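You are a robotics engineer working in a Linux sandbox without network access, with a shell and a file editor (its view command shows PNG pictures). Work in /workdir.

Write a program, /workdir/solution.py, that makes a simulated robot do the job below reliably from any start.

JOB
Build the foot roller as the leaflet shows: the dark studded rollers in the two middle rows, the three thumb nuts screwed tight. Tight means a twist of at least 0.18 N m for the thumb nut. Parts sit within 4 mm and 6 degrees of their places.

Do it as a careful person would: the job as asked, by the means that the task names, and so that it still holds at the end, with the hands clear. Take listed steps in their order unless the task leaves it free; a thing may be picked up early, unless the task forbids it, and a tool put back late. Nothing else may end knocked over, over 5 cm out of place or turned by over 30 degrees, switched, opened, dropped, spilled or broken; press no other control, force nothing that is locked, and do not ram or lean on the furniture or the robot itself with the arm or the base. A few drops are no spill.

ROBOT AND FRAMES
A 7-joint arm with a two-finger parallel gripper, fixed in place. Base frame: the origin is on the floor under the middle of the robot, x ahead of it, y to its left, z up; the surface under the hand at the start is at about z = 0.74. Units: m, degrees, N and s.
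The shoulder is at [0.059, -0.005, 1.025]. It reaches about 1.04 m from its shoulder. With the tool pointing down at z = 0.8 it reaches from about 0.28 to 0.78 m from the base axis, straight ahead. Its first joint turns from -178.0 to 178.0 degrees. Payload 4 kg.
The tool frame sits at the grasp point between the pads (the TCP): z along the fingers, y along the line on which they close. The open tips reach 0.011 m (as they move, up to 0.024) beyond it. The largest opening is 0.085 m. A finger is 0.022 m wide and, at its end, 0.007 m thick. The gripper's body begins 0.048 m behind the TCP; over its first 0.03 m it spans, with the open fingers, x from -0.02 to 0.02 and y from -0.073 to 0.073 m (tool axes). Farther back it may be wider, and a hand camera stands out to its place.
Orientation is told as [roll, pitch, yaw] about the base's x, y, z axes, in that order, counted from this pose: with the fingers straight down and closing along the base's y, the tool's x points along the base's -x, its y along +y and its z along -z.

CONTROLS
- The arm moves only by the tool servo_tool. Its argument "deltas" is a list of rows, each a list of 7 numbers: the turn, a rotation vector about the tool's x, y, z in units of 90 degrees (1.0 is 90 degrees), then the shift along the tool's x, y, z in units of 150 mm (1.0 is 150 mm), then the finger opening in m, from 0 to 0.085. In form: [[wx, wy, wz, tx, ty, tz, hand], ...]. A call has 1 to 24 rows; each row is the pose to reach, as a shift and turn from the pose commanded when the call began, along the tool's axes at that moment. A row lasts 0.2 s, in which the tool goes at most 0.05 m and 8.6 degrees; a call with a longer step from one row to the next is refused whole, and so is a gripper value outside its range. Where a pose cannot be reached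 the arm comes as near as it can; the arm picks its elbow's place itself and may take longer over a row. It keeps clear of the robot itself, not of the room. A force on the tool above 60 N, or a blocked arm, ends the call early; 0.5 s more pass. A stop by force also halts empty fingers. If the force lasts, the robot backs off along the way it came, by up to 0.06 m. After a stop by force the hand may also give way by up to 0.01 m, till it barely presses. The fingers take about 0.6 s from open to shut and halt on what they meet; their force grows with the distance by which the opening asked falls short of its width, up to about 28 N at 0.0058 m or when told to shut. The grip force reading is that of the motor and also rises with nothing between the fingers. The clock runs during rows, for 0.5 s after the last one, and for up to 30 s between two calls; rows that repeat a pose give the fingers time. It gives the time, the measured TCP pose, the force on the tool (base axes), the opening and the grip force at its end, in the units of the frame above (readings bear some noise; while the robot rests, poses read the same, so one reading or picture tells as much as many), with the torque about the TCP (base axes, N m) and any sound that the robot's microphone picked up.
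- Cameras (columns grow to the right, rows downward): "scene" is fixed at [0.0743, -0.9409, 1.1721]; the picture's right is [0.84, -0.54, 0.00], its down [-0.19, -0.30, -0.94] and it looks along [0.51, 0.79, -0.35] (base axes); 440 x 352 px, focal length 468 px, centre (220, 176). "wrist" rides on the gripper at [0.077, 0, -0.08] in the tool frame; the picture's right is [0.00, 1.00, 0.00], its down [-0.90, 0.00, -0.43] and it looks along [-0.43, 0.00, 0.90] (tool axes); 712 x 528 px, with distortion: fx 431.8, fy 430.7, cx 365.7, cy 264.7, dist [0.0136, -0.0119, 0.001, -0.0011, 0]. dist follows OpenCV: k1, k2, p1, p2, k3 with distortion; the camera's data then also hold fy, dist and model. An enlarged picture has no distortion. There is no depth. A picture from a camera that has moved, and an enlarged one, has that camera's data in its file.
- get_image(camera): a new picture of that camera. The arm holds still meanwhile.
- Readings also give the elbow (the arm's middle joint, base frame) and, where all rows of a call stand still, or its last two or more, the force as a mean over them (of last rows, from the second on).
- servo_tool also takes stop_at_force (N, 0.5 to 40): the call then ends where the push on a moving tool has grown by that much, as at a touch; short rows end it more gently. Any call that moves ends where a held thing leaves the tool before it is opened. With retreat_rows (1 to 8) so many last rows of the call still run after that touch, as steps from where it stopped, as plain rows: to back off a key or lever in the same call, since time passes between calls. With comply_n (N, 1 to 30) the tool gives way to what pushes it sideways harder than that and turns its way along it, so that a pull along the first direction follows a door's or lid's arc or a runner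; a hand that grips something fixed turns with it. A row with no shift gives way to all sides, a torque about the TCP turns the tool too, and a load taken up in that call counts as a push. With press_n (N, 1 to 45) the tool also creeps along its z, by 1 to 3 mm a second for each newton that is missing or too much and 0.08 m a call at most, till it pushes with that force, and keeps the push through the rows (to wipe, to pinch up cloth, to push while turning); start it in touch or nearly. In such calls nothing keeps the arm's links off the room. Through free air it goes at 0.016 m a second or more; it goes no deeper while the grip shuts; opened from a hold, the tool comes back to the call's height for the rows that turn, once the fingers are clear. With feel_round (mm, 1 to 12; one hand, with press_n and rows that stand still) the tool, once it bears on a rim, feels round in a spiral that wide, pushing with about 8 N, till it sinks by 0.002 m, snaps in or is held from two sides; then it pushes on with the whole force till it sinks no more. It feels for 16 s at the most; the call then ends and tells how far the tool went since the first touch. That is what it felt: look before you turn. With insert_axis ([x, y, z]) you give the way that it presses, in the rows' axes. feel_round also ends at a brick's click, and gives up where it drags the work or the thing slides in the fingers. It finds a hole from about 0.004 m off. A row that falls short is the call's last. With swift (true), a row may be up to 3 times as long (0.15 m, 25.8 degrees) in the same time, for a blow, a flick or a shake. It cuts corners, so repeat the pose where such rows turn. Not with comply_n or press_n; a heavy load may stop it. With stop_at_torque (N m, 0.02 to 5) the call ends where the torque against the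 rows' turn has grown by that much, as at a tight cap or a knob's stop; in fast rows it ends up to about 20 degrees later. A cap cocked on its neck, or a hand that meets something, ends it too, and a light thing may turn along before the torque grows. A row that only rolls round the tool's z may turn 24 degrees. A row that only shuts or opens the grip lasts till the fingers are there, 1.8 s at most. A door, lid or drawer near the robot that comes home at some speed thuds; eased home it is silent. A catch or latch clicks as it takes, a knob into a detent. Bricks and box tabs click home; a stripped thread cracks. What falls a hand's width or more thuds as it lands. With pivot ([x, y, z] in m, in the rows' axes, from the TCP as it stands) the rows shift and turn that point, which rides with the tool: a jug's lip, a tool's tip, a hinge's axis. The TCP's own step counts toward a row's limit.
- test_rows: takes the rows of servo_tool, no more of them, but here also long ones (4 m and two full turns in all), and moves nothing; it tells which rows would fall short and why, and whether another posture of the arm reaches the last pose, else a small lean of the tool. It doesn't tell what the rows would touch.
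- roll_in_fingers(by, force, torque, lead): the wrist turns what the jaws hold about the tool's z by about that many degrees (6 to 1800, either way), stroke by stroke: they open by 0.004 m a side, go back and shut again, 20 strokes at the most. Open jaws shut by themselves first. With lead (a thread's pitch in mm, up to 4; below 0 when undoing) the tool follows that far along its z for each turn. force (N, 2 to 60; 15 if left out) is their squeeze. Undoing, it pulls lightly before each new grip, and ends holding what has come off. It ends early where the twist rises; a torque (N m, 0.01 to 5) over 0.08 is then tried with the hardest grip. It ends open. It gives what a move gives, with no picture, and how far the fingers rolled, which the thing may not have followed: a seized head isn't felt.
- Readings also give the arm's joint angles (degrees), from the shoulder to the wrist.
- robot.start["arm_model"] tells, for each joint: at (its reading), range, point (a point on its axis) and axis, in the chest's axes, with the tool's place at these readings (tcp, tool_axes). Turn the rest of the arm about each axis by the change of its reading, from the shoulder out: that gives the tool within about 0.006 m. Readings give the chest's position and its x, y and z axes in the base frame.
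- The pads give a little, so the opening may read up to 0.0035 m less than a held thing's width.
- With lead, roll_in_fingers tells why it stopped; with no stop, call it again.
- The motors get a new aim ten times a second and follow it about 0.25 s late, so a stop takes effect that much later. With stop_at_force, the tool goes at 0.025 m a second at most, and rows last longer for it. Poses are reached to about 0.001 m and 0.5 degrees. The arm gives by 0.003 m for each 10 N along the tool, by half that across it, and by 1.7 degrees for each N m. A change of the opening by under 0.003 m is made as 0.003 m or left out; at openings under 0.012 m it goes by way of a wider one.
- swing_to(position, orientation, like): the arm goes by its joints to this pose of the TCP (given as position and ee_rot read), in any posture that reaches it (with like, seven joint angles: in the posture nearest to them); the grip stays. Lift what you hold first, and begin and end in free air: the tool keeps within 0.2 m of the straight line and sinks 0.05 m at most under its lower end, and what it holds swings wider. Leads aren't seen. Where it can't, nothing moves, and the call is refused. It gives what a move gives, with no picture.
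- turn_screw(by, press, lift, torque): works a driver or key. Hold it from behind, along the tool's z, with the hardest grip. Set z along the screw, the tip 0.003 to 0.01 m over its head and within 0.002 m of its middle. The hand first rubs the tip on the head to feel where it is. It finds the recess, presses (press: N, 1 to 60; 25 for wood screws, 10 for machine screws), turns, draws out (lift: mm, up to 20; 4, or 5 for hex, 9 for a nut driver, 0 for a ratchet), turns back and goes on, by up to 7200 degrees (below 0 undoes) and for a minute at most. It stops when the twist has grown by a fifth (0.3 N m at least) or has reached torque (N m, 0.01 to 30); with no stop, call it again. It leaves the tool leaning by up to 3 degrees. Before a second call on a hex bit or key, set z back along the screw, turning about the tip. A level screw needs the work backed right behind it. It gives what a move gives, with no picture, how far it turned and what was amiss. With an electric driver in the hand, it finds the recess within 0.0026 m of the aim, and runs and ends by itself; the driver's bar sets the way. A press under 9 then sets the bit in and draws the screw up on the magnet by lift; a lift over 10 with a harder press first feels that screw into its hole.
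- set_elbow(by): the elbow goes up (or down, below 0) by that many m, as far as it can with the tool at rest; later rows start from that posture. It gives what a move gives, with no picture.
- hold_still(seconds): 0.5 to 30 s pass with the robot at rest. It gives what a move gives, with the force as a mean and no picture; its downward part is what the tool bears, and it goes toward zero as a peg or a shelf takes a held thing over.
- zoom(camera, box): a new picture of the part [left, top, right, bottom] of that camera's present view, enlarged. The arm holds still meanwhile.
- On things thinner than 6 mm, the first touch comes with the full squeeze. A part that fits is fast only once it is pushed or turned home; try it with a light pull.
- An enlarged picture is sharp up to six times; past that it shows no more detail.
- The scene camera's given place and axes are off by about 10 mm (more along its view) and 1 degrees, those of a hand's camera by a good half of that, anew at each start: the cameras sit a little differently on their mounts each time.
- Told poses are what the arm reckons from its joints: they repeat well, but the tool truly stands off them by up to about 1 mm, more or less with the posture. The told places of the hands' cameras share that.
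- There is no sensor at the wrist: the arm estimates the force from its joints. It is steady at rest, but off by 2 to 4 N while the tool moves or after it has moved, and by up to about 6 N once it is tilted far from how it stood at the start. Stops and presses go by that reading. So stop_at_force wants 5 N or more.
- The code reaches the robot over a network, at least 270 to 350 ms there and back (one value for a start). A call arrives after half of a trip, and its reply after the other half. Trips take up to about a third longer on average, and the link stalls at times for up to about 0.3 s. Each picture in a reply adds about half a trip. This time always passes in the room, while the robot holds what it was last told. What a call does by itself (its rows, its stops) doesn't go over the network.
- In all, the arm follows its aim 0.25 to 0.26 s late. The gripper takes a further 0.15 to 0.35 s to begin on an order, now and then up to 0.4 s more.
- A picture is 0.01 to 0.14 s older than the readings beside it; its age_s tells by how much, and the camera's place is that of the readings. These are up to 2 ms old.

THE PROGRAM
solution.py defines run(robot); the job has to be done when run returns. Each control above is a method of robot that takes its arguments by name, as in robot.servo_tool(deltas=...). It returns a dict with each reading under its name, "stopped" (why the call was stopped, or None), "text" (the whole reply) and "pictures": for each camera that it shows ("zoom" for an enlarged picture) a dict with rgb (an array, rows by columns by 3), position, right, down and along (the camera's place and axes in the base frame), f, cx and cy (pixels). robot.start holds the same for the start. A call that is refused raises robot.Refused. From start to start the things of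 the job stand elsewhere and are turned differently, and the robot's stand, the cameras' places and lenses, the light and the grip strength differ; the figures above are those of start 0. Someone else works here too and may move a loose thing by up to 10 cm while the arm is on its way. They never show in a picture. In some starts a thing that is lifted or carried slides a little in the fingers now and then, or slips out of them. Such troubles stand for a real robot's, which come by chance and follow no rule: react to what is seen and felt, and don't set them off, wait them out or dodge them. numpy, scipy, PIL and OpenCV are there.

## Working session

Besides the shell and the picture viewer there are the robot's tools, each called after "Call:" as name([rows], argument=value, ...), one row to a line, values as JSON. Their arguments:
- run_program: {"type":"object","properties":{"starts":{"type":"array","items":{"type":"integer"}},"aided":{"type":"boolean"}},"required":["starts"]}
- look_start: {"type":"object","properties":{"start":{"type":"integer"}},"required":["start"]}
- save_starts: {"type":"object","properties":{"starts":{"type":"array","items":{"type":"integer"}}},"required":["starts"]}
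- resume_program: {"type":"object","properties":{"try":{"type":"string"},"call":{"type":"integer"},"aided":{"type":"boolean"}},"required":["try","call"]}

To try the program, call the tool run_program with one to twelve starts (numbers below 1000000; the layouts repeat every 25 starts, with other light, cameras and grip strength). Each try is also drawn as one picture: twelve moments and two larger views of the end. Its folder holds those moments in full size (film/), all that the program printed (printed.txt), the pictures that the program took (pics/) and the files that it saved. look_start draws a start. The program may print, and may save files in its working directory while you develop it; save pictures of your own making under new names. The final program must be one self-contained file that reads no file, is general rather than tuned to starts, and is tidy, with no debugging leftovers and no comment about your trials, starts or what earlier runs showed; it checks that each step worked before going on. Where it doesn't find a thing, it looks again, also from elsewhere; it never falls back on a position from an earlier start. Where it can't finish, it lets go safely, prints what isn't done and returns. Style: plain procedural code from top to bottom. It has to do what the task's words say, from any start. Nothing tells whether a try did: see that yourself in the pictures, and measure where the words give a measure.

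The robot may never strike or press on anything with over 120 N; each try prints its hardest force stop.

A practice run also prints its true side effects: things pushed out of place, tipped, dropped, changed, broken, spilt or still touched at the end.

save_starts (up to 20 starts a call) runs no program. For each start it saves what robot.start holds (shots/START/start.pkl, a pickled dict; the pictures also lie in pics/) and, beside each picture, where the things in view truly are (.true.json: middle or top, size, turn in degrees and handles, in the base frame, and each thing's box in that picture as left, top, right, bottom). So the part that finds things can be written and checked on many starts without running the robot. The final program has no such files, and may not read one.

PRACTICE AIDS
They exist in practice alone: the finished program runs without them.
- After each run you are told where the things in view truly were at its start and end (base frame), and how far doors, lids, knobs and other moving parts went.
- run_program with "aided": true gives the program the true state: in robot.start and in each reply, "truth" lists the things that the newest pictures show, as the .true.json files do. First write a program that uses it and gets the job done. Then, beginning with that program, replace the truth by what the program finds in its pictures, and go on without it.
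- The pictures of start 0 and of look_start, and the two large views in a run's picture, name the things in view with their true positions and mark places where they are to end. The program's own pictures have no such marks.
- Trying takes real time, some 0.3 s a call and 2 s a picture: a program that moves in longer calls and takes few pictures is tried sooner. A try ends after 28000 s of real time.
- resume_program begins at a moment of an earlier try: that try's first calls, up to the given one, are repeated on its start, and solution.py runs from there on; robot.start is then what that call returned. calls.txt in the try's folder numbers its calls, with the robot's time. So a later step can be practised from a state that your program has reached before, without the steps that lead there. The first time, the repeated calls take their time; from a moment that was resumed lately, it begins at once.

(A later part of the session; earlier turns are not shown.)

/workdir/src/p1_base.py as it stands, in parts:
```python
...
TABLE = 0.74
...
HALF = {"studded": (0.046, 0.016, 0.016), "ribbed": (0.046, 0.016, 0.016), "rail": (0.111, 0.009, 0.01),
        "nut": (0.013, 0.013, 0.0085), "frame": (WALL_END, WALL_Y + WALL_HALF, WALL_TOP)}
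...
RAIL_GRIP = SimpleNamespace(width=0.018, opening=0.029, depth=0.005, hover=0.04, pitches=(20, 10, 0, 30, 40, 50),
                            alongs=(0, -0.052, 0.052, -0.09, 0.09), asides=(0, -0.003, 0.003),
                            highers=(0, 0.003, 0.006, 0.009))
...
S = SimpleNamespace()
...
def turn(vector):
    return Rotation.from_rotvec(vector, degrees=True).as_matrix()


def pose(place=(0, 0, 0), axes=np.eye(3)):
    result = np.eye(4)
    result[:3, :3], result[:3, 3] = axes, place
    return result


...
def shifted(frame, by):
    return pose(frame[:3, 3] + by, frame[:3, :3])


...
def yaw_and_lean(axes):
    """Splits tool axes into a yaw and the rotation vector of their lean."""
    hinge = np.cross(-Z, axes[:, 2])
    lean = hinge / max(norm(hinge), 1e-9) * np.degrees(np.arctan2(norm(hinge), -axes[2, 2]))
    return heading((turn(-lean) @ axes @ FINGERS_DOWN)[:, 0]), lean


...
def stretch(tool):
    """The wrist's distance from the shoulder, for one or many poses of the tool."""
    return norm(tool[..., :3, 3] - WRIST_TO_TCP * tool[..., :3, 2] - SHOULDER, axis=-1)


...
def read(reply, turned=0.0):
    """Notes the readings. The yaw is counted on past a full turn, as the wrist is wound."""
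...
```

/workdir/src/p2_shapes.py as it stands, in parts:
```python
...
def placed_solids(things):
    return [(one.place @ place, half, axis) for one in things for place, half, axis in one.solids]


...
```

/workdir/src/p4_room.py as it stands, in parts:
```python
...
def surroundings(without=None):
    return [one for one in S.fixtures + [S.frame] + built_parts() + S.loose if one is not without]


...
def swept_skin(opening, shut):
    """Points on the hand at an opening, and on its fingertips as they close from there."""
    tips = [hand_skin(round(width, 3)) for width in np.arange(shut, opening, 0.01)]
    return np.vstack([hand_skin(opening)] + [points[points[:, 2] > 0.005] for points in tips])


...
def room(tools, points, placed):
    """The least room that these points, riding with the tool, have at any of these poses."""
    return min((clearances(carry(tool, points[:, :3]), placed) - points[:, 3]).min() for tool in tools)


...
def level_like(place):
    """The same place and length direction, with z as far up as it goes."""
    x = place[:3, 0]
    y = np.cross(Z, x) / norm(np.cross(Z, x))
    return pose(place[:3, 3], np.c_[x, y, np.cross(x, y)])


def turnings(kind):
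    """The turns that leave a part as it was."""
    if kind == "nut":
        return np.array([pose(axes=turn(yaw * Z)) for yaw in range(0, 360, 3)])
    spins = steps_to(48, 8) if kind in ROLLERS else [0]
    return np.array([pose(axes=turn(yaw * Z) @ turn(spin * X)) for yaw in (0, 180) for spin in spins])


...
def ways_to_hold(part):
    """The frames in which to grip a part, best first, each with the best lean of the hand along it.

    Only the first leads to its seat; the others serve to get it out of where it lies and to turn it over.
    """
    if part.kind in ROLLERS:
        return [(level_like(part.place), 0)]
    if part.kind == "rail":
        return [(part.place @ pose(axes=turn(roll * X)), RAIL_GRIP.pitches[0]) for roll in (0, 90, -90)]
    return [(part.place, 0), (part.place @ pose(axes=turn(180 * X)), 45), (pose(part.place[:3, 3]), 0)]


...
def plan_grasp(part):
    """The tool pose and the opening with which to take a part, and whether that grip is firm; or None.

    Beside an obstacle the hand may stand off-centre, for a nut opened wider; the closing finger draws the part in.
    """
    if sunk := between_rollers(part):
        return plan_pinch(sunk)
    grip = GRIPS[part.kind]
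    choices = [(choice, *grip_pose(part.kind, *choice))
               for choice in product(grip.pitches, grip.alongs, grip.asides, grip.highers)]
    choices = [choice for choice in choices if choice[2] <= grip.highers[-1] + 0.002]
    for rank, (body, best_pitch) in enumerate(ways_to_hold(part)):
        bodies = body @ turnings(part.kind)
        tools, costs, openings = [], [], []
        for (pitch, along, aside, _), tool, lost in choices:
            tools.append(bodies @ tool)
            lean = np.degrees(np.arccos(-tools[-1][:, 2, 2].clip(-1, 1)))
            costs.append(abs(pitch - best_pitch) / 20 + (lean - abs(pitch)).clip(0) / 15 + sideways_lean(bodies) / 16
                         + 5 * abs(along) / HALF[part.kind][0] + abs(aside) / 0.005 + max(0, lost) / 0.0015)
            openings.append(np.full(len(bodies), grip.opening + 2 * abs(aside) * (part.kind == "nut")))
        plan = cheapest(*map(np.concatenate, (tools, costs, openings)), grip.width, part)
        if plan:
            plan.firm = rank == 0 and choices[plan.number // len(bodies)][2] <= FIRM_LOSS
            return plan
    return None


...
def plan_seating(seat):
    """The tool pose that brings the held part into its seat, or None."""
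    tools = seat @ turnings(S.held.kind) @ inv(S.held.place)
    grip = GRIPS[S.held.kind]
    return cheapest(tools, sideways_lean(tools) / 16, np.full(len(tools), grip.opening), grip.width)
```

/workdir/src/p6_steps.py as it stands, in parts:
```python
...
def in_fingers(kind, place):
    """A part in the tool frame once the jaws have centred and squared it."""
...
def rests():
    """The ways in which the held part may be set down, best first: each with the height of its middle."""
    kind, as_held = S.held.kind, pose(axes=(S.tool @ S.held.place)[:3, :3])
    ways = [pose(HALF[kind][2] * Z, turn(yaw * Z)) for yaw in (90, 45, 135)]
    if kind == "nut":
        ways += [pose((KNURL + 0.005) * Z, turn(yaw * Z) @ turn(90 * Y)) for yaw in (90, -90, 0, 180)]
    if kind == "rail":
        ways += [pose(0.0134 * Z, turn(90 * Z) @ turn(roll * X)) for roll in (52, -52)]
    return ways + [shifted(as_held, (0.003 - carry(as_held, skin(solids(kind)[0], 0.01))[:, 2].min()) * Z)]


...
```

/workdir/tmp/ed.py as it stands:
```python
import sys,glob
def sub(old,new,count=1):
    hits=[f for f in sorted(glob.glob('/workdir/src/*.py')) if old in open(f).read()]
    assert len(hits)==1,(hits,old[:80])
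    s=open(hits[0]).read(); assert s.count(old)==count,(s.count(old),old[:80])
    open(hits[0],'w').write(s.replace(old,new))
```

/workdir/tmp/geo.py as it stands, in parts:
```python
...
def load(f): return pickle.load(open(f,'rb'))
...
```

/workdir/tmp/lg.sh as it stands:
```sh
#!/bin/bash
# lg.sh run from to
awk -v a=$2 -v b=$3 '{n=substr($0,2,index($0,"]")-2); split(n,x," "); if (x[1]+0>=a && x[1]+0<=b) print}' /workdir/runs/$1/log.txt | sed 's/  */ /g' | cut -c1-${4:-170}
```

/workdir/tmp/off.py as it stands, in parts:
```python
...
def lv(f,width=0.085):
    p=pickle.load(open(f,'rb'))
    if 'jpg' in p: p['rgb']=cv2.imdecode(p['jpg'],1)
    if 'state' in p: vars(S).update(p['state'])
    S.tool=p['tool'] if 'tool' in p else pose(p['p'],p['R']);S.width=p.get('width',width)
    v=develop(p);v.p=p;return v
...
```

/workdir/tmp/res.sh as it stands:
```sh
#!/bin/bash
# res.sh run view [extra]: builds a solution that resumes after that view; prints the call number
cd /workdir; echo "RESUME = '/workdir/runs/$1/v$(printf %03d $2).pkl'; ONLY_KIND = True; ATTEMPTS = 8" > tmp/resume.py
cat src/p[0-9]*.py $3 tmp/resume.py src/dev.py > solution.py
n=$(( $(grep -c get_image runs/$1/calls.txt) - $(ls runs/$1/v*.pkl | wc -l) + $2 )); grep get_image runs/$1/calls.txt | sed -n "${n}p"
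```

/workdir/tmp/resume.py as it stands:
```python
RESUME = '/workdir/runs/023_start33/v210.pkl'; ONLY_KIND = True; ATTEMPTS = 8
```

Call:
resume_program(try="023_start33", call=1285, aided=true)

```text
start 33: the program ran to its end; ended at 3856 s after 300 calls; force stops 0; side effects: none; picture: runs/031_start33/film.png
truly, at the start (base frame, m): foot roller frame middle [0.64, -0.1, 0.774], turned -90.0 degrees; ribbed roller middle [0.552, 0.254, 0.762], turned -90.0 degrees; ribbed roller middle [0.614, 0.126, 0.762], turned -90.0 degrees; studded roller middle [0.552, 0.126, 0.762], turned -90.0 degrees; studded roller middle [0.676, 0.254, 0.762], turned -90.0 degrees; studded roller middle [0.676, 0.126, 0.762], turned -90.0 degrees; studded roller middle [0.738, 0.126, 0.762], turned -90.0 degrees; ribbed roller middle [0.614, 0.254, 0.762], turned -90.0 degrees; ribbed roller middle [0.738, 0.254, 0.762], turned -90.0 degrees; cover rail middle [0.645, -0.3, 0.762], turned -90.0 degrees; cover rail middle [0.645, -0.352, 0.762], turned -90.0 degrees; cover rail middle [0.645, -0.404, 0.762], turned -90.0 degrees; thumb nut middle [0.386, -0.241, 0.748], turned 74.0 degrees; thumb nut middle [0.726, -0.489, 0.754], turned -26.0 degrees; thumb nut middle [0.76, -0.573, 0.748], turned -67.0 degrees; roller tray middle [0.645, 0.19, 0.748], turned -90.0 degrees
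truly, at the end (base frame, m): foot roller frame middle [0.64, -0.101, 0.774], turned -90.0 degrees; ribbed roller middle [0.562, -0.159, 0.773], turned -90.0 degrees; ribbed roller middle [0.562, -0.041, 0.773], turned -90.0 degrees; studded roller middle [0.613, -0.16, 0.773], turned -90.0 degrees; studded roller middle [0.666, -0.159, 0.773], turned -90.0 degrees; studded roller middle [0.614, -0.04, 0.773], turned -90.0 degrees; studded roller middle [0.666, -0.042, 0.773], turned -90.0 degrees; ribbed roller middle [0.718, -0.16, 0.773], turned -90.0 degrees; ribbed roller middle [0.718, -0.041, 0.773], turned -90.0 degrees; cover rail middle [0.641, 0.018, 0.789], turned -90.0 degrees; cover rail middle [0.64, -0.101, 0.789], turned -90.0 degrees; cover rail middle [0.64, -0.219, 0.789], turned -90.0 degrees; thumb nut middle [0.64, 0.018, 0.807], turned 24.0 degrees; thumb nut middle [0.64, -0.219, 0.807], turned 52.0 degrees; thumb nut middle [0.64, -0.101, 0.807], turned -89.0 degrees; foot roller leaflet middle [0.878, -0.1, 0.873], turned -90.0 degrees
left: [] []
notes: plan_grasp@37 plan_grasp@102 pick@184 | pics 39 calls 300 cpu 75
```

```bash
cd /workdir; cat > tmp/sh.sh <<'E'
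#!/bin/bash
/workdir/tmp/lg.sh $1 ${2:-0} ${3:-99999} 160 | grep -v "press\|survey\|take_stock\|build_in\|see_frame\|roll:\|force on the\|---\|see_held" | uniq | head -${4:-40}
E
chmod +x tmp/sh.sh; tmp/sh.sh 031_start33; tmp/res.sh 023_start34 134
```

```text
[ 37 2920] examine None v10 at [ 640. -128.] -> nut[ 641.9 -128.2 781.2] ax[-43. 4. 90.] zz0.90 m0.64/0.53 err [ 0.9 -0.2 0.2] (tilt 25 yaw -16.0) cpu9
[ 37 2920] plan_grasp None None cpu6
[ 42 2944] see_again True v11 [ 760.9 -573.5 749.1] err [ 0.9 -0.5 1.1] (tilt 0 yaw -67.0) tool [ 753.6 -569.4 799.6] y153 l44 j[-44. 73. -2. 42. -24. 25. 35.] 
[ 66 2985] insert True [632.5 -96.2 835.1] y153 l44 j[ -2. 39. -3. 119. -47. -28. 24.] off [-0.7 0. 0.2] 
[100 3237] tighten True 
[102 3238] sits_right True [-0.1 -0.4 1. -0.5 0.3 -0. ] m 0.69 err [ 0.8 -0.6 0.5] (tilt 0 yaw -89.0) 
[102 3238] plan_grasp None None cpu5
[102 3238] plan_drag [ 649.8 -129.7 822.5] y112 l0 way [ -3.5 -24.8 0. ] 
[131 3302] drag None [ 645.9 -159.7 853.5] y112 l0 
[131 3302] put_aside None [ 645.9 -159.7 853.5] y112 l0 
[168 3372] examine None v24 at [ 640. -135.] -> nut[ 639.8 -133.3 783.8] ax[-12. -94. 32.] zz0.32 m0.56/0.56 err [ 0.8 -0.3 -0.2] (tilt 74 yaw -25.0) cpu10
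[177 3415] see_again True v25 [ 639.3 -133.1 784.6] err [ 0.3 -0.1 0.6] (tilt 74 yaw -25.0) tool [ 637.5 -135.4 843.5] y42 l16 j[ 8. 60. 40. 55. -20. 81. -116.]
[184 3434] pick False w 0.014 [ 635.6 -136.6 843.1] y42 l12 firm False cpu7
[191 3453] put_aside None [ 441.1 -150.2 814.2] y-180 l9 
[230 3529] examine None v35 at [ 437. -149.] -> nut[ 434.8 -150.8 753.2] ax[ 8. 100. -2.] zz-0.02 m0.45/0.45 err [ 0.8 -0.8 0.2] (tilt 90 yaw 176.0) cpu11
[236 3554] see_again True v36 [ 435. -149.8 753.4] err [1. 0.2 0.4] (tilt 90 yaw 176.0) tool [ 436.1 -134.6 798.8] y-95 l25 j[ 16. 38. 23. 118. 24. 29. 67.] 
[256 3590] insert True [ 623.9 -223.4 829.3] y-165 l66 j[-85. 83. -65. 110. 14. -9. 73.] off [-0.1 -0.1 0.5] 
[295 3846] tighten True 
[297 3847] sits_right True [ 0.1 -0.5 0.8 -0. 0.2 0. ] m 0.68 err [ 0.4 -0.3 0.6] (tilt 0 yaw 52.0) 
807 1729.7 s get_image
```

Call:
resume_program(try="023_start34", call=807, aided=true)

```text
start 34: the program ran to its end; ended at 3108 s after 595 calls; force stops 0; side effects: none; picture: runs/032_start34/film.png
truly, at the start (base frame, m): foot roller frame middle [0.636, -0.098, 0.774], turned -87.0 degrees; ribbed roller middle [0.552, 0.254, 0.762], turned -90.0 degrees; ribbed roller middle [0.614, 0.126, 0.762], turned -90.0 degrees; studded roller middle [0.552, 0.126, 0.762], turned -90.0 degrees; studded roller middle [0.676, 0.254, 0.762], turned -90.0 degrees; studded roller middle [0.676, 0.126, 0.762], turned -90.0 degrees; studded roller middle [0.738, 0.126, 0.762], turned -90.0 degrees; ribbed roller middle [0.614, 0.254, 0.762], turned -90.0 degrees; ribbed roller middle [0.738, 0.254, 0.762], turned -90.0 degrees; cover rail middle [0.645, -0.3, 0.762], turned -90.0 degrees; cover rail middle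 [0.645, -0.352, 0.762], turned -90.0 degrees; cover rail middle [0.645, -0.404, 0.762], turned -90.0 degrees; thumb nut middle [0.656, -0.57, 0.748], turned 13.0 degrees; thumb nut middle [0.852, -0.36, 0.748], turned -8.0 degrees; thumb nut middle [0.898, -0.417, 0.748], turned 95.0 degrees; roller tray middle [0.645, 0.19, 0.748], turned -90.0 degrees
truly, at the end (base frame, m): foot roller frame middle [0.636, -0.098, 0.774], turned -87.0 degrees; ribbed roller middle [0.561, -0.161, 0.773], turned -88.0 degrees; ribbed roller middle [0.555, -0.043, 0.773], turned -87.0 degrees; studded roller middle [0.608, -0.039, 0.773], turned -87.0 degrees; studded roller middle [0.665, -0.157, 0.773], turned -87.0 degrees; studded roller middle [0.659, -0.038, 0.773], turned -87.0 degrees; studded roller middle [0.613, -0.159, 0.773], turned -87.0 degrees; ribbed roller middle [0.696, 0.087, 0.771], turned -82.0 degrees; ribbed roller middle [0.712, -0.036, 0.773], turned -87.0 degrees; cover rail middle [0.429, 0.4, 0.749], turned 13.0 degrees; cover rail middle [0.631, 0.021, 0.789], turned -87.0 degrees; cover rail middle [0.636, -0.097, 0.789], turned -87.0 degrees; thumb nut middle [0.656, -0.57, 0.748], turned 13.0 degrees; thumb nut middle [0.852, -0.36, 0.748], turned -8.0 degrees; thumb nut middle [0.898, -0.417, 0.748], turned 95.0 degrees; foot roller leaflet middle [0.878, -0.1, 0.873], turned -90.0 degrees
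left: ['rail'] []
notes: plan_grasp@37 plan_grasp@79 plan_grasp@111 pick@173 pick@238 pick@300 pick@364 pick@426 pick@489 pick@549 | pics 104 calls 595 cpu 237
```

```bash
cd /workdir; tmp/sh.sh 032_start34
```

```text
[ 37 1805] examine None v10 at [ 640. -240.] -> rai[ 640.6 -238.7 748.8] ax[100. 4. 1.] zz-0.05 m0.79/0.66 err [-1.4 0.3 -0.2] (tilt 90 yaw -10.0) cpu15
[ 37 1805] plan_grasp None None 
[ 42 1829] see_again True v11 [ 645.1 -352.4 762.6] err [ 0.1 -0.4 0.6] (tilt 0 yaw -90.0) tool [ 639.7 -352.7 813.8] y-180 l20 j[-22. 54. 30. 74. -50. 50. 69.]
[ 75 1887] insert True [628. 20.8 811.1] y-177 l17 j[ 23. 44. 33. 100. -46. 32. 40.] off [0.2 0.4 0.7] 
[ 79 1893] sits_right True [ 0.1 0.3 1.3 -0.2 -0.5 -0.3] m 0.80 err [-0.8 -0.5 0.2] (tilt 0 yaw -87.0) 
[ 79 1893] plan_grasp None None 
[ 84 1903] see_again True v15 [ 644.8 -404.4 762.6] err [-0.2 -0.4 0.6] (tilt 0 yaw -90.0) tool [ 640.4 -404.2 813.6] y180 l20 j[-28. 58. 29. 64. -48. 54. 68.] 
[107 1944] insert True [631.1 -97.8 810.6] y-177 l20 j[ 4. 43. 26. 100. -52. 29. 60.] off [ 0.3 -0. 0.2] 
[111 1950] sits_right True [-0.8 0.3 0.6 -0.2 -0.3 0.1] m 0.78 err [ 0.1 -0.9 0.3] (tilt 0 yaw -87.0) 
[111 1950] plan_grasp None None 
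[111 1950] plan_drag [ 641.1 -249.2 784.4] y-174 l10 way [-66.2 -7. 0. ] 
[122 1979] drag None [ 575.4 -255.8 820.8] y-174 l10 
[122 1979] put_aside None [ 575.4 -255.8 820.8] y-174 l10 
[160 2057] examine None v27 at [ 591. -240.] -> rai[ 586.1 -240.6 748.8] ax[100. 4. 0.] zz-0.03 m0.78/0.66 err [-0.9 0.4 -0.2] (tilt 90 yaw 93.0) cpu15
[165 2081] see_again True v28 [ 585.9 -241. 749. ] err [-1.1 -0. -0. ] (tilt 90 yaw 93.0) tool [ 495.4 -245.7 797.6] y-178 l2 j[ -8. 47. 38. 94. -36. 53. 62.] 
[173 2095] pick False w 0.0201 [ 495.5 -245.6 807.9] y-177 l2 firm False 
[180 2117] put_aside None [340.1 394. 797.5] y-177 l2 
[219 2202] examine None v38 at [430. 397.] -> rai[432.4 399.9 748.8] ax[100. 5. -0.] zz-0.02 m0.77/0.77 err [ 1.4 -0.1 -0.2] (tilt 90 yaw 83.0) cpu15
[227 2237] see_again True v39 [432.3 400.1 748.8] err [ 1.3 0.1 -0.2] (tilt 90 yaw 83.0) tool [428.3 398.9 800.2] y-178 l20 j[ 59. 41. 6. 101. 25. 27. -74.] 
[238 2255] pick False w 0.0201 [428.4 399.9 810. ] y-177 l20 firm False 
[242 2265] put_aside None [427. 399.8 799.1] y-177 l20 
[281 2348] examine None v49 at [430. 404.] -> rai[431.3 400.8 748.7] ax[100. 5. -0.] zz-0.01 m0.80/0.80 err [ 1.3 -0.2 -0.3] (tilt 90 yaw -94.0) cpu15
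[289 2385] see_again True v50 [431.3 401. 748.7] err [ 1.3 -0. -0.3] (tilt 90 yaw -94.0) tool [427.2 399.6 800.2] y-178 l20 j[ 59. 41. 5. 101. 26. 27. -75.] 
[300 2403] pick False w 0.0201 [426.4 400.5 810.4] y-177 l20 firm False 
[304 2412] put_aside None [426.4 399.9 800.6] y-177 l20 
[344 2496] examine None v60 at [430. 397.] -> rai[429.5 400.3 748.7] ax[100. 5. -0.] zz-0.00 m0.81/0.81 err [ 0.5 0.3 -0.3] (tilt 90 yaw 83.0) cpu16
[353 2534] see_again True v61 [429.4 400.4 748.7] err [ 0.4 0.4 -0.3] (tilt 90 yaw 83.0) tool [424.4 399.8 800.1] y-177 l20 j[ 59. 42. 4. 101. 27. 29. -77.] 
[364 2552] pick False w 0.0201 [425.5 400.5 810.8] y-178 l20 firm False 
[368 2561] put_aside None [426. 400.3 801.2] y-178 l20 
[407 2645] examine None v71 at [423. 397.] -> rai[429.6 399.8 749.3] ax[100. 4. 0.] zz0.00 m0.80/0.79 err [-0.4 -0.2 0.3] (tilt 90 yaw -73.0) cpu15
[415 2681] see_again True v72 [429.6 399.7 749. ] err [-0.4 -0.3 0. ] (tilt 90 yaw -73.0) tool [426.1 399.1 801.8] y-177 l20 j[ 60. 41. 5. 100. 27. 29. -77.] 
[426 2699] pick False w 0.0201 [425.1 399.3 810.7] y-177 l20 firm False 
[430 2708] put_aside None [425.4 400.5 800.1] y-177 l20 
[470 2794] examine None v82 at [430. 404.] -> rai[430.6 400.8 748.7] ax[100. 4. 0.] zz-0.00 m0.81/0.81 err [ 0.6 0.8 -0.3] (tilt 90 yaw -90.0) cpu15
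[478 2830] see_again True v83 [430.6 400.5 748.7] err [ 0.6 0.5 -0.3] (tilt 90 yaw -90.0) tool [425.8 399.8 800.3] y-177 l20 j[ 60. 42. 5. 101. 27. 28. -77.] 
[489 2847] pick False w 0.0201 [426.2 400.1 810.7] y-178 l20 firm False 
[493 2856] put_aside None [426.1 399.5 800.3] y-178 l20 
[532 2937] examine None v93 at [430. 397.] -> rai[430.7 400. 748.7] ax[100. 4. 0.] zz0.00 m0.80/0.80 err [ 0.7 -0. -0.3] (tilt 90 yaw -146.0) cpu15
[540 2974] see_again True v94 [430.7 399.8 749. ] err [ 0.7 -0.2 -0. ] (tilt 90 yaw -146.0) tool [426. 399.6 800.3] y-178 l20 j[ 59. 42. 5. 100. 27. 29. -77.] 
[549 2989] pick False w 0.0201 [425.9 399. 810.5] y-178 l20 firm False 
```

```bash
cd /workdir; grep -n "\-\-\- \|sits_right\|STRESS" runs/023_start34/log.txt | sed 's/  */ /g' | cut -c1-130 | awk 'NR>=22 && NR<=52'
```

```text
95:[483 1064] --- ribbed [78. 59.5 33. ]
97:[501 1099] STOP servo_tool STRESS drop [0.724, 0.0964, 0.8599] [0.4, 1.1, -0.1] 0.0
105:[540 1188] --- ribbed [78. 59.5 33. ]
112:[572 1249] sits_right True [ 0. 0.2 0.7 -0.5 0.1 -0.2] m 0.69 err [0.2 0.4 0.3] (tilt 22 yaw -88.0) 
113:[572 1249] --- ribbed [-78. -59.5 33. ]
115:[589 1282] STOP servo_tool STRESS drop [0.5516, 0.2543, 0.8594] [-2.3, 1.6, 2.1] 0.0
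123:[628 1372] --- ribbed [-78. -59.5 33. ]
130:[661 1437] sits_right True [-0.1 -0.7 0.2 -0.2 0.4 -0.1] m 0.63 err [-0.2 0.7 0.3] (tilt 0 yaw -87.0) 
131:[661 1437] --- ribbed [ 78. -59.5 33. ]
133:[676 1470] STOP servo_tool STRESS drop [0.6792, -0.005, 0.8593] [-3.3, 1.0, 3.3] 0.0
141:[715 1558] --- ribbed [ 78. -59.5 33. ]
148:[744 1616] sits_right True [ 0. 0.5 0.4 -0.5 0.2 -0. ] m 0.66 err [0.9 1. 0.5] (tilt 68 yaw -87.0) 
149:[744 1616] --- rail [ 0. 119. 49.]
151:[759 1648] STOP servo_tool STRESS drop [0.634, -0.1494, 0.8567] [-2.5, 2.0, 1.1] 0.0
159:[798 1729] --- rail [ 0. 119. 49.]
167:[853 1850] --- rail [ 0. 119. 49.]
176:[913 1980] --- rail [ 0. 119. 49.]
184:[968 2101] --- rail [ 0. 119. 49.]
192:[1019 2215] --- rail [ 0. 119. 49.]
202:[1082 2348] --- rail [ 0. 119. 49.]
211:[1140 2470] --- rail [ 0. 119. 49.]
219:[1195 2589] --- rail [ 0. 119. 49.]
222:[1213 2635] STOP servo_tool STRESS drop [0.6364, -0.2537, 0.8566] [-2.1, 1.4, 0.8] 0.0grep: warning: stray \ before -
grep: warning: stray \ before -
```

View /workdir/runs/032_start34/film.png

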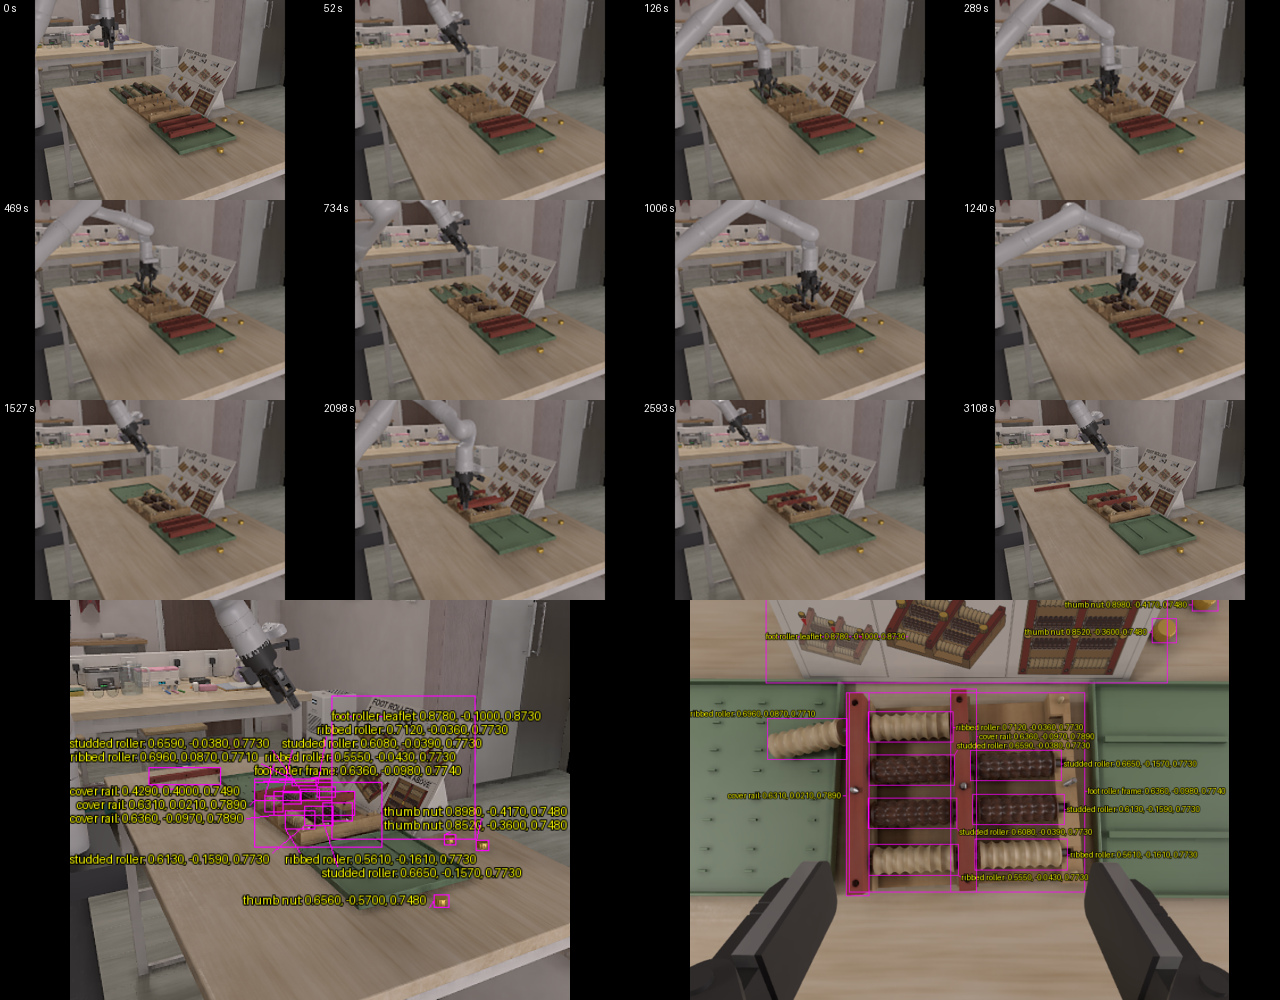

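```bash
cd /workdir; sed -n '131,160p' runs/023_start34/log.txt | sed 's/  */ /g' | cut -c1-210 | grep -v "press\|see_frame"; cat > tmp/d17.py <<'E'
import pickle,sys
for k in range(int(sys.argv[2]),int(sys.argv[3])):
    p=pickle.load(open(f'/workdir/runs/{sys.argv[1]}/v{k:03d}.pkl','rb'))
    print(k,[tuple(round(c*1000) for c in t['centre']) for t in p['truth'] if sys.argv[4] in t['name'] and 'leaflet' not in t['name']])
E
python tmp/d17.py 023_start34 108 128 ribbed
```

```text
[661 1437] --- ribbed [ 78. -59.5 33. ]
[666 1447] see_again True v110 [614.1 254.4 762.8] err [0.1 0.4 0.8] (tilt 0 yaw -90.0) tool [614.4 253.7 810. ] y-90 l0 j[22. 54. -4. 66. 4. 61. 63.] 
[676 1470] STOP servo_tool STRESS drop [0.6792, -0.005, 0.8593] [-3.3, 1.0, 3.3] 0.0
[676 1470] travel False [ 716.7 -153.6 820.2] y-87 l0 at [679.2 -5. 859.3] y-89 l0 
[676 1470] insert False [679.2 -5. 859.3] y-89 l0 j[-3. 52. -5. 61. 5. 68. 89.] off [150.1 30.9 67. ] 
[676 1470] build_in None 
[678 1473] put_aside None [678.8 -5.5 889.6] y-89 l0 
[706 1530] survey v117 missing [0, 0, 0, 0] least merit 0.60 cpu14
[715 1558] examine None v120 at [647. 131.] -> rib[646.7 132.8 761.8] ax[10. 99. -0.] zz1.00 m0.58/0.55 err [ 0.7 -0.2 -0.2] (tilt 66 yaw -96.0) 
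[715 1558] take_stock None missing [0, 0, 0, 0] cpu18
[715 1558] --- ribbed [ 78. -59.5 33. ]
[720 1572] see_again True v121 [646.7 133.3 762.8] err [0.7 0.3 0.8] (tilt 66 yaw -96.0) tool [646.6 132.9 809.3] y-96 l0 j[ 24. 54. 24. 69. -21. 62. 85.] 
[736 1602] see_held True v122 slid [-0.2 -0.1 0.2 -0. 0.1 -0. ] m 0.57/0.57 err [-0.3 1.2 0.5] (tilt 68 yaw -88.0) 
[740 1610] insert True [ 716.5 -153. 791.5] y-87 l0 j[ -6. 64. 20. 47. -19. 71. 114.] off [-0. 0.3 0.6] 
[744 1616] sits_right True [ 0. 0.5 0.4 -0.5 0.2 -0. ] m 0.66 err [0.9 1. 0.5] (tilt 68 yaw -87.0) 
[744 1616] --- rail [ 0. 119. 49.]
[750 1628] see_again True v124 [ 645. -300.3 762.4] err [ 0. -0.3 0.4] (tilt 0 yaw -90.0) tool [ 640. -301.1 813.5] y180 l20 j[-18. 51. 27. 81. -48. 44. 66.] 
[759 1648] STOP servo_tool STRESS drop [0.634, -0.1494, 0.8567] [-2.5, 2.0, 1.1] 0.0
[759 1648] travel False [626.3 21.5 850.9] y-177 l20 at [ 634. -149.4 856.7] y-179 l20 
[759 1648] insert False [ 634. -149.4 856.7] y-179 l20 j[ 1. 40. 31. 95. -46. 38. 55.] off [ -0.2 -171.3 45.8] 
[759 1648] build_in None 
[761 1652] put_aside None [ 633.7 -148.9 886.8] y-179 l20 
[789 1705] survey v131 missing [0, 0, 0, 0] least merit 0.45 cpu10
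[798 1729] examine None v134 at [ 640. -240.] -> rai[ 637.8 -242.3 765.1] ax[100. 3. 7.] zz0.39 m0.53/0.47 err [-0.2 -2.3 16.1] (tilt 90 yaw 89.0) cpu12
[798 1729] take_stock None missing [0, 0, 0, 0] cpu23
[798 1729] --- rail [ 0. 119. 49.]
[803 1750] see_again True v135 [ 638.9 -243.6 764.8] err [ 0.9 -3.6 15.8] (tilt 90 yaw 89.0) tool [ 722.6 -265. 822.7] y178 l33 j[-27. 64. 23. 52. -58. 71. 57.] 
108 [(561, -160, 800), (555, -43, 773), (614, 254, 762), (711, -35, 773)]
109 [(561, -161, 773), (555, -43, 773), (614, 254, 762), (711, -35, 773)]
110 [(561, -161, 773), (555, -43, 773), (614, 254, 762), (711, -35, 773)]
111 [(561, -161, 773), (555, -43, 773), (646, 133, 762), (711, -35, 773)]
112 [(561, -161, 773), (555, -43, 773), (646, 133, 762), (711, -35, 773)]
113 [(561, -161, 773), (555, -43, 773), (646, 133, 762), (711, -35, 773)]
114 [(561, -161, 773), (555, -43, 773), (646, 133, 762), (711, -35, 773)]
115 [(561, -161, 773), (555, -43, 773), (646, 133, 762), (711, -35, 773)]
116 [(561, -161, 773), (555, -43, 773), (646, 133, 762), (711, -35, 773)]
117 [(561, -161, 773), (555, -43, 773), (646, 133, 762), (711, -35, 773)]
118 [(561, -161, 773), (555, -43, 773), (646, 133, 762), (711, -35, 773)]
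119 [(561, -161, 773), (555, -43, 773), (646, 133, 762), (711, -35, 773)]
120 [(561, -161, 773), (555, -43, 773), (646, 133, 762), (711, -35, 773)]
121 [(561, -161, 773), (555, -43, 773), (646, 133, 762), (711, -35, 773)]
122 [(561, -161, 773), (555, -43, 773), (717, -155, 801), (711, -35, 773)]
123 [(561, -161, 773), (555, -43, 773), (716, -154, 773), (711, -35, 773)]
124 [(561, -161, 773), (555, -43, 773), (716, -154, 773), (711, -35, 773)]
125 [(561, -161, 773), (555, -43, 773), (716, -154, 773), (711, -35, 773)]
126 [(561, -161, 773), (555, -43, 773), (716, -154, 773), (711, -35, 773)]
127 [(561, -161, 773), (555, -43, 773), (716, -154, 773), (711, -35, 773)]
```

```bash
cd /workdir; python tmp/d17.py 023_start34 128 135 ribbed | tail -2; python tmp/d17.py 032_start34 1 30 ribbed | awk '{k=$1; $1=""; if ($0!=p) print k, $0; p=$0}'; tmp/lg.sh 032_start34 37 112 200 | grep -v "press\|see_frame"
```

```text
133 [(561, -161, 773), (555, -43, 773), (716, -154, 773), (711, -35, 773)]
134 [(561, -161, 773), (555, -43, 773), (716, -154, 773), (711, -35, 773)]
1  [(561, -161, 773), (555, -43, 773), (670, 72, 779), (712, -36, 773)]
13  [(561, -161, 773), (555, -43, 773), (696, 86, 771), (712, -36, 773)]
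14  [(561, -161, 773), (555, -43, 773), (696, 87, 771), (712, -36, 773)]
[ 37 1805] examine None v10 at [ 640. -240.] -> rai[ 640.6 -238.7 748.8] ax[100. 4. 1.] zz-0.05 m0.79/0.66 err [-1.4 0.3 -0.2] (tilt 90 yaw -10.0) cpu15
[ 37 1805] take_stock None missing [0, 0, 0, 0] cpu26
[ 37 1805] --- rail [ 0. 119. 49.]
[ 37 1805] plan_grasp None None 
[ 42 1829] see_again True v11 [ 645.1 -352.4 762.6] err [ 0.1 -0.4 0.6] (tilt 0 yaw -90.0) tool [ 639.7 -352.7 813.8] y-180 l20 j[-22. 54. 30. 74. -50. 50. 69.] 
[ 58 1859] see_held True v12 slid [ 0.1 -0.2 -0.1 0. 0.4 -0.1] m 0.78/0.77 err [-0.2 -0.7 0.4] (tilt 1 yaw -88.0) 
[ 63 1868] STOP servo_tool in row 10: the force on the tool c [0.6257, 0.0202, 0.8272] [-1.8, 2.8, 2.9] 0.0179
[ 68 1874] see_held True v13 slid [-0.8 0.1 -0.4 0. -3.6 -0.1] m 0.68/0.74 err [-0.6 -0.6 0.1] (tilt 4 yaw -88.0) 
[ 75 1887] insert True [628. 20.8 811.1] y-177 l17 j[ 23. 44. 33. 100. -46. 32. 40.] off [0.2 0.4 0.7] 
[ 79 1893] sits_right True [ 0.1 0.3 1.3 -0.2 -0.5 -0.3] m 0.80 err [-0.8 -0.5 0.2] (tilt 0 yaw -87.0) 
[ 79 1893] --- rail [ 0. 0. 49.]
[ 79 1893] plan_grasp None None 
[ 84 1903] see_again True v15 [ 644.8 -404.4 762.6] err [-0.2 -0.4 0.6] (tilt 0 yaw -90.0) tool [ 640.4 -404.2 813.6] y180 l20 j[-28. 58. 29. 64. -48. 54. 68.] 
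[100 1931] see_held True v16 slid [-0.6 0.1 -0.1 -0. -0.3 -0.2] m 0.75/0.75 err [ 0.6 -0.2 1.1] (tilt 0 yaw -88.0) 
[107 1944] insert True [631.1 -97.8 810.6] y-177 l20 j[ 4. 43. 26. 100. -52. 29. 60.] off [ 0.3 -0. 0.2] 
[111 1950] sits_right True [-0.8 0.3 0.6 -0.2 -0.3 0.1] m 0.78 err [ 0.1 -0.9 0.3] (tilt 0 yaw -87.0) 
[111 1950] --- rail [ 0. -119. 49.]
[111 1950] plan_grasp None None 
[111 1950] plan_drag [ 641.1 -249.2 784.4] y-174 l10 way [-66.2 -7. 0. ] 
```

```bash
cd /workdir; ls runs/023_start34/v*.pkl | wc -l; python tmp/d17.py 023_start34 134 220 ribbed 2>/dev/null | awk '{k=$1; $1=""; if ($0!=p) print k, $0; p=$0}' | head; sed -n 805,818p runs/032_start34/calls.txt; sed -n 805,818p runs/023_start34/calls.txt;  head -3 runs/032_start34/log.txt | cut -c1-200; python - <<'E'
exec(open('/workdir/tmp/off.py').read())
v=lv('runs/023_start34/v134.pkl'); print(S.tool.round(3),S.joints,S.yaw,S.opening,S.width)
E
```

```text
226
134  [(561, -161, 773), (555, -43, 773), (716, -154, 773), (711, -35, 773)]
206  [(561, -161, 773), (555, -43, 773), (716, -153, 773), (711, -35, 773)]
805 1725.9 s servo_tool
806 1727.3 s hold_still
807 1727.6 s get_image
808 1729.2 s hold_still
809 1731.9 s servo_tool
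810 1733.2 s servo_tool
811 1736.3 s swing_to
812 1737.7 s servo_tool
813 1739.0 s hold_still
814 1739.4 s get_image
815 1743.0 s servo_tool
816 1744.3 s hold_still
817 1744.7 s get_image
818 1747.3 s servo_tool
805 1728.0 s servo_tool
806 1729.4 s hold_still
807 1729.7 s get_image
808 1743.7 s servo_tool
809 1746.1 s servo_tool
810 1748.6 s servo_tool
811 1750.0 s hold_still
812 1750.4 s get_image
813 1752.4 s servo_tool
814 1753.7 s servo_tool
815 1754.9 s servo_tool
816 1756.2 s servo_tool
817 1759.1 s servo_tool
818 1760.3 s servo_tool
[ 28  1780]    survey  v7 missing [0, 0, 0, 0] least merit 0.45 cpu11
[ 37  1805]    examine None v10 at [ 640. -240.] -> rai[ 640.6 -238.7  748.8] ax[100.   4.   1.] zz-0.05 m0.79/0.66 err [-1.4  0.3 -0.2] (tilt 90 yaw -10.0) cpu15
[ 37  1805]  take_stock None missing [0, 0, 0, 0] cpu26
[[ 0.97 -0.04  0.26  0.61]
 [-0.12 -0.95  0.3  -0.28]
 [ 0.23 -0.32 -0.92  0.91]
 [ 0.    0.    0.    1.  ]] [-24.5  49.2  30.5  66.  -47.1  77.5  55.8] 175.47652827201972 0.085 0.0847
```

```bash
cd /workdir; cat > tmp/d18.py <<'E'
exec(open('/workdir/tmp/off.py').read())
def ts(t):
    y,l=yaw_and_lean(t[:3,:3]); return f"{t[:3,3]*1000} y{y:.0f} l{norm(l):.0f}"
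v=lv('runs/032_start34/v039.pkl')
part=[p for p in S.loose if p.kind=='rail'][0]; G=plan_grasp(part); print(ts(G.tool),G.firm,part.place.round(2))
S.loose=[p for p in S.loose if p is not part]; S.tool=G.tool; S.width=.0201
S.held=in_fingers('rail',inv(S.tool)@part.place); print(S.held.place.round(3))
placed=placed_solids(surroundings())
for way in rests():
    for y in (-.1,.4):
        rest=shifted(way,np.array([.43,y,TABLE])); plan=plan_seating(rest)
        tools=rest@turnings('rail')@inv(S.held.place)
        print(y,plan and ts(plan.tool),[(ts(t),round(1000*room([t],swept_skin(.029,.018),placed),1),round(stretch(t),2)) for t in tools])
E
OMP_NUM_THREADS=1 python tmp/d18.py | sed 's/np.float64//g' | cut -c1-220
```

```text
[427.95 399.39 770.13] y-177 l20 False [[ 1.    0.    0.05  0.43]
 [ 0.05 -0.02 -1.    0.4 ]
 [-0.    1.   -0.02  0.75]
 [ 0.    0.    0.    1.  ]]
[[ 0.94  0.34  0.   -0.  ]
 [-0.    0.    1.   -0.  ]
 [ 0.34 -0.94  0.    0.02]
 [ 0.    0.    0.    1.  ]]
-0.1 None [('[ 408.69 -104.45  750.  ] y-70 l90', (-58.5), (0.35)), ('[451.31 -95.55 750.  ] y110 l90', (-58.5), (0.74))]
0.4 None [('[408.69 395.55 750.  ] y-70 l90', (-58.5), (0.4)), ('[451.31 404.45 750.  ] y110 l90', (-58.5), (0.9))]
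-0.1 None [('[411.78 -88.07 750.  ] y-115 l90', (-58.5), (0.29)), ('[ 448.22 -111.93  750.  ] y65 l90', (-58.5), (0.76))]
0.4 None [('[411.78 411.93 750.  ] y-115 l90', (-58.5), (0.61)), ('[448.22 388.07 750.  ] y65 l90', (-58.5), (0.77))]
-0.1 None [('[ 418.07 -118.22  750.  ] y-25 l90', (-58.5), (0.54)), ('[441.93 -81.78 750.  ] y155 l90', (-58.5), (0.61))]
0.4 None [('[418.07 381.78 750.  ] y-25 l90', (-58.5), (0.37)), ('[441.93 418.22 750.  ] y155 l90', (-58.5), (0.91))]
-0.1 None [('[ 416.88 -104.45  770.2 ] y-83 l42', (-3.9), (0.28)), ('[443.12 -95.55 736.6 ] y144 l138', (-311.4), (0.76))]
0.4 None [('[416.88 395.55 770.2 ] y-83 l42', (-3.9), (0.34)), ('[443.12 404.45 736.6 ] y144 l138', (-311.4), (0.92))]
-0.1 None [('[ 416.88 -104.45  736.6 ] y-36 l138', (-311.4), (0.59)), ('[443.12 -95.55 770.2 ] y97 l42', (-3.9), (0.56))]
0.4 None [('[416.88 395.55 736.6 ] y-36 l138', (-311.4), (0.62)), ('[443.12 404.45 770.2 ] y97 l42', (-3.9), (0.76))]
-0.1 [ 425.6  -100.55  773.61] y-177 l20 [('[ 425.6  -100.55  773.61] y-177 l20', (7.1), (0.29)), ('[434.4  -99.45 730.97] y-172 l160', (-373.4), (0.76))]
0.4 [425.6  399.45 773.61] y-177 l20 [('[425.6  399.45 773.61] y-177 l20', (7.1), (0.47)), ('[434.4  400.55 730.97] y-172 l160', (-373.4), (0.86))]
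```

```bash
cd /workdir; cat > tmp/e.py <<'E'
exec(open('/workdir/tmp/ed.py').read())
sub('''    """The frames in which to grip a part, best first, each with the best lean of the hand along it.
''','''    """The frames in which to grip a part, best first, each with the best lean along it and rise of the hand.
''')
sub('''        return [(level_like(part.place), 0)]
''','''        return [(level_like(part.place), 0, 0)]
''')
sub('''        return [(part.place @ pose(axes=turn(roll * X)), RAIL_GRIP.pitches[0]) for roll in (0, 90, -90)]
    return [(part.place, 0), (part.place @ pose(axes=turn(180 * X)), 45), (pose(part.place[:3, 3]), 0)]
''','''        on_sides = [(part.place @ pose(axes=turn(roll * X)), 0, RAIL_GRIP.highers[-1]) for roll in (90, -90)]
        return [(part.place, RAIL_GRIP.pitches[0], 0)] + on_sides
    return [(part.place, 0, 0), (part.place @ pose(axes=turn(180 * X)), 45, 0), (pose(part.place[:3, 3]), 0, 0)]
''')
sub("for rank, (body, best_pitch) in","for rank, (body, best_pitch, best_rise) in")
sub('''                         + 5 * abs(along) / HALF[part.kind][0] + abs(aside) / 0.005 + max(0, lost) / 0.0015)''',
'''                         + 5 * abs(along) / HALF[part.kind][0] + abs(aside) / 0.005
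                         + abs(max(0, lost) - best_rise) / 0.0015)''')
sub('''        ways += [pose(0.0134 * Z, turn(90 * Z) @ turn(roll * X)) for roll in (52, -52)]
''','''        # Set on its edge just past its balance, a rail that lay on its side tips upright.
        ways += [pose(0.0175 * Z, turn(yaw * Z) @ turn(roll * X)) for yaw in (90, 45, 135) for roll in (33, -33)]
''')
E
python tmp/e.py; sed -i 's/for y in (-.1,.4):/for y in (.4,):/' tmp/d18.py; OMP_NUM_THREADS=1 python tmp/d18.py | sed 's/np.float64//g' | cut -c1-200 | sed -n '1p;12,18p'; tmp/res.sh 032_start34 38
```

```text
[432.41 399.5  776.81] y-177 l1 False [[ 1.    0.    0.05  0.43]
0.4 [406.52 400.   772.75] y-90 l57 [('[406.52 400.   772.75] y-90 l57', (1.2), (0.42)), ('[453.48 400.   742.25] y90 l123', (-243.2), (0.89))]
0.4 None [('[406.52 400.   742.25] y-90 l123', (-243.2), (0.61)), ('[453.48 400.   772.75] y90 l57', (1.2), (0.77))]
0.4 [413.4  416.6  772.75] y-135 l57 [('[413.4  416.6  772.75] y-135 l57', (1.2), (0.63)), ('[446.6  383.4  742.25] y45 l123', (-243.2), (0.75))]
0.4 None [('[413.4  416.6  742.25] y-135 l123', (-243.2), (0.77)), ('[446.6  383.4  772.75] y45 l57', (-1.8), (0.61))]
0.4 [413.4  383.4  772.75] y-45 l57 [('[413.4  383.4  772.75] y-45 l57', (1.2), (0.28)), ('[446.6  416.6  742.25] y135 l123', (-243.2), (0.94))]
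0.4 None [('[413.4  383.4  742.25] y-45 l123', (-243.2), (0.52)), ('[446.6  416.6  772.75] y135 l57', (1.2), (0.83))]
0.4 [430.05 399.55 780.29] y-177 l1 [('[430.05 399.55 780.29] y-177 l1', (16.1), (0.55)), ('[429.95 400.45 724.29] y11 l179', (-386.4), (0.82))]
1026 2202.3 s get_image
```

Call:
resume_program(try="032_start34", call=1026, aided=true)

```text
start 34: the program ran to its end; ended at 2550 s after 143 calls; force stops 0; side effects: none; picture: runs/033_start34/film.png
truly, at the start (base frame, m): foot roller frame middle [0.636, -0.098, 0.774], turned -87.0 degrees; ribbed roller middle [0.552, 0.254, 0.762], turned -90.0 degrees; ribbed roller middle [0.614, 0.126, 0.762], turned -90.0 degrees; studded roller middle [0.552, 0.126, 0.762], turned -90.0 degrees; studded roller middle [0.676, 0.254, 0.762], turned -90.0 degrees; studded roller middle [0.676, 0.126, 0.762], turned -90.0 degrees; studded roller middle [0.738, 0.126, 0.762], turned -90.0 degrees; ribbed roller middle [0.614, 0.254, 0.762], turned -90.0 degrees; ribbed roller middle [0.738, 0.254, 0.762], turned -90.0 degrees; cover rail middle [0.645, -0.3, 0.762], turned -90.0 degrees; cover rail middle [0.645, -0.352, 0.762], turned -90.0 degrees; cover rail middle [0.645, -0.404, 0.762], turned -90.0 degrees; thumb nut middle [0.656, -0.57, 0.748], turned 13.0 degrees; thumb nut middle [0.852, -0.36, 0.748], turned -8.0 degrees; thumb nut middle [0.898, -0.417, 0.748], turned 95.0 degrees; roller tray middle [0.645, 0.19, 0.748], turned -90.0 degrees
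truly, at the end (base frame, m): foot roller frame middle [0.636, -0.098, 0.774], turned -87.0 degrees; ribbed roller middle [0.561, -0.161, 0.773], turned -88.0 degrees; ribbed roller middle [0.555, -0.043, 0.773], turned -87.0 degrees; studded roller middle [0.608, -0.039, 0.773], turned -87.0 degrees; studded roller middle [0.665, -0.157, 0.773], turned -87.0 degrees; studded roller middle [0.659, -0.038, 0.773], turned -87.0 degrees; studded roller middle [0.613, -0.159, 0.773], turned -87.0 degrees; ribbed roller middle [0.696, 0.087, 0.771], turned -71.0 degrees; ribbed roller middle [0.712, -0.036, 0.773], turned -87.0 degrees; cover rail middle [0.642, -0.216, 0.789], turned -87.0 degrees; cover rail middle [0.631, 0.021, 0.789], turned -87.0 degrees; cover rail middle [0.636, -0.097, 0.789], turned -87.0 degrees; thumb nut middle [0.656, -0.57, 0.748], turned 13.0 degrees; thumb nut middle [0.852, -0.36, 0.748], turned -8.0 degrees; thumb nut middle [0.898, -0.417, 0.748], turned 95.0 degrees; foot roller leaflet middle [0.878, -0.1, 0.873], turned -90.0 degrees
left: [] []
notes: pick@57 | pics 24 calls 143 cpu 52
```

```bash
cd /workdir; tmp/sh.sh 033_start34 0 9999 24
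```

```text
[ 38 2287] examine None v10 at [430. 397.] -> rai[427.5 399.8 749. ] ax[100. 5. 0.] zz-0.03 m0.80/0.80 err [ 0.5 -0.2 -0. ] (tilt 90 yaw -93.0) cpu16
[ 46 2323] see_again True v11 [427.1 399.5 749.2] err [ 0.1 -0.5 0.2] (tilt 90 yaw -93.0) tool [427.7 398. 807.2] y-177 l2 j[ 43. 45. -6. 85. 4. 48. -47.] 
[ 57 2340] pick False w 0.0201 [427.4 399.1 817.7] y-177 l1 firm False 
[ 64 2359] put_aside None [381.4 399.4 784.7] y-90 l57 
[103 2450] examine None v21 at [423. 404.] -> rai[421.4 399.3 750.2] ax[ 0. 100. 0.] zz1.00 m0.84/0.83 err [0.4 0.3 0.2] (tilt 0 yaw 0.0) cpu15
[111 2488] see_again True v22 [421.4 399.3 750.6] err [0.4 0.3 0.6] (tilt 0 yaw 0.0) tool [421.3 394.2 802.1] y-90 l20 j[ 22. 44. -25. 102. 5. 24. 46.] 
[135 2535] insert True [ 637.9 -216. 811.1] y-177 l20 j[-28. 45. -5. 90. -13. 28. 39.] off [0.6 0. 0.3] 
[139 2541] sits_right True [-0.4 0.3 1.2 -0.2 -0.6 0. ] m 0.76 err [-0.3 0.1 0.4] (tilt 0 yaw -87.0) 
```

```bash
cd /workdir; tmp/res.sh 022_start33 131
```

```text
827 1798.5 s get_image
```

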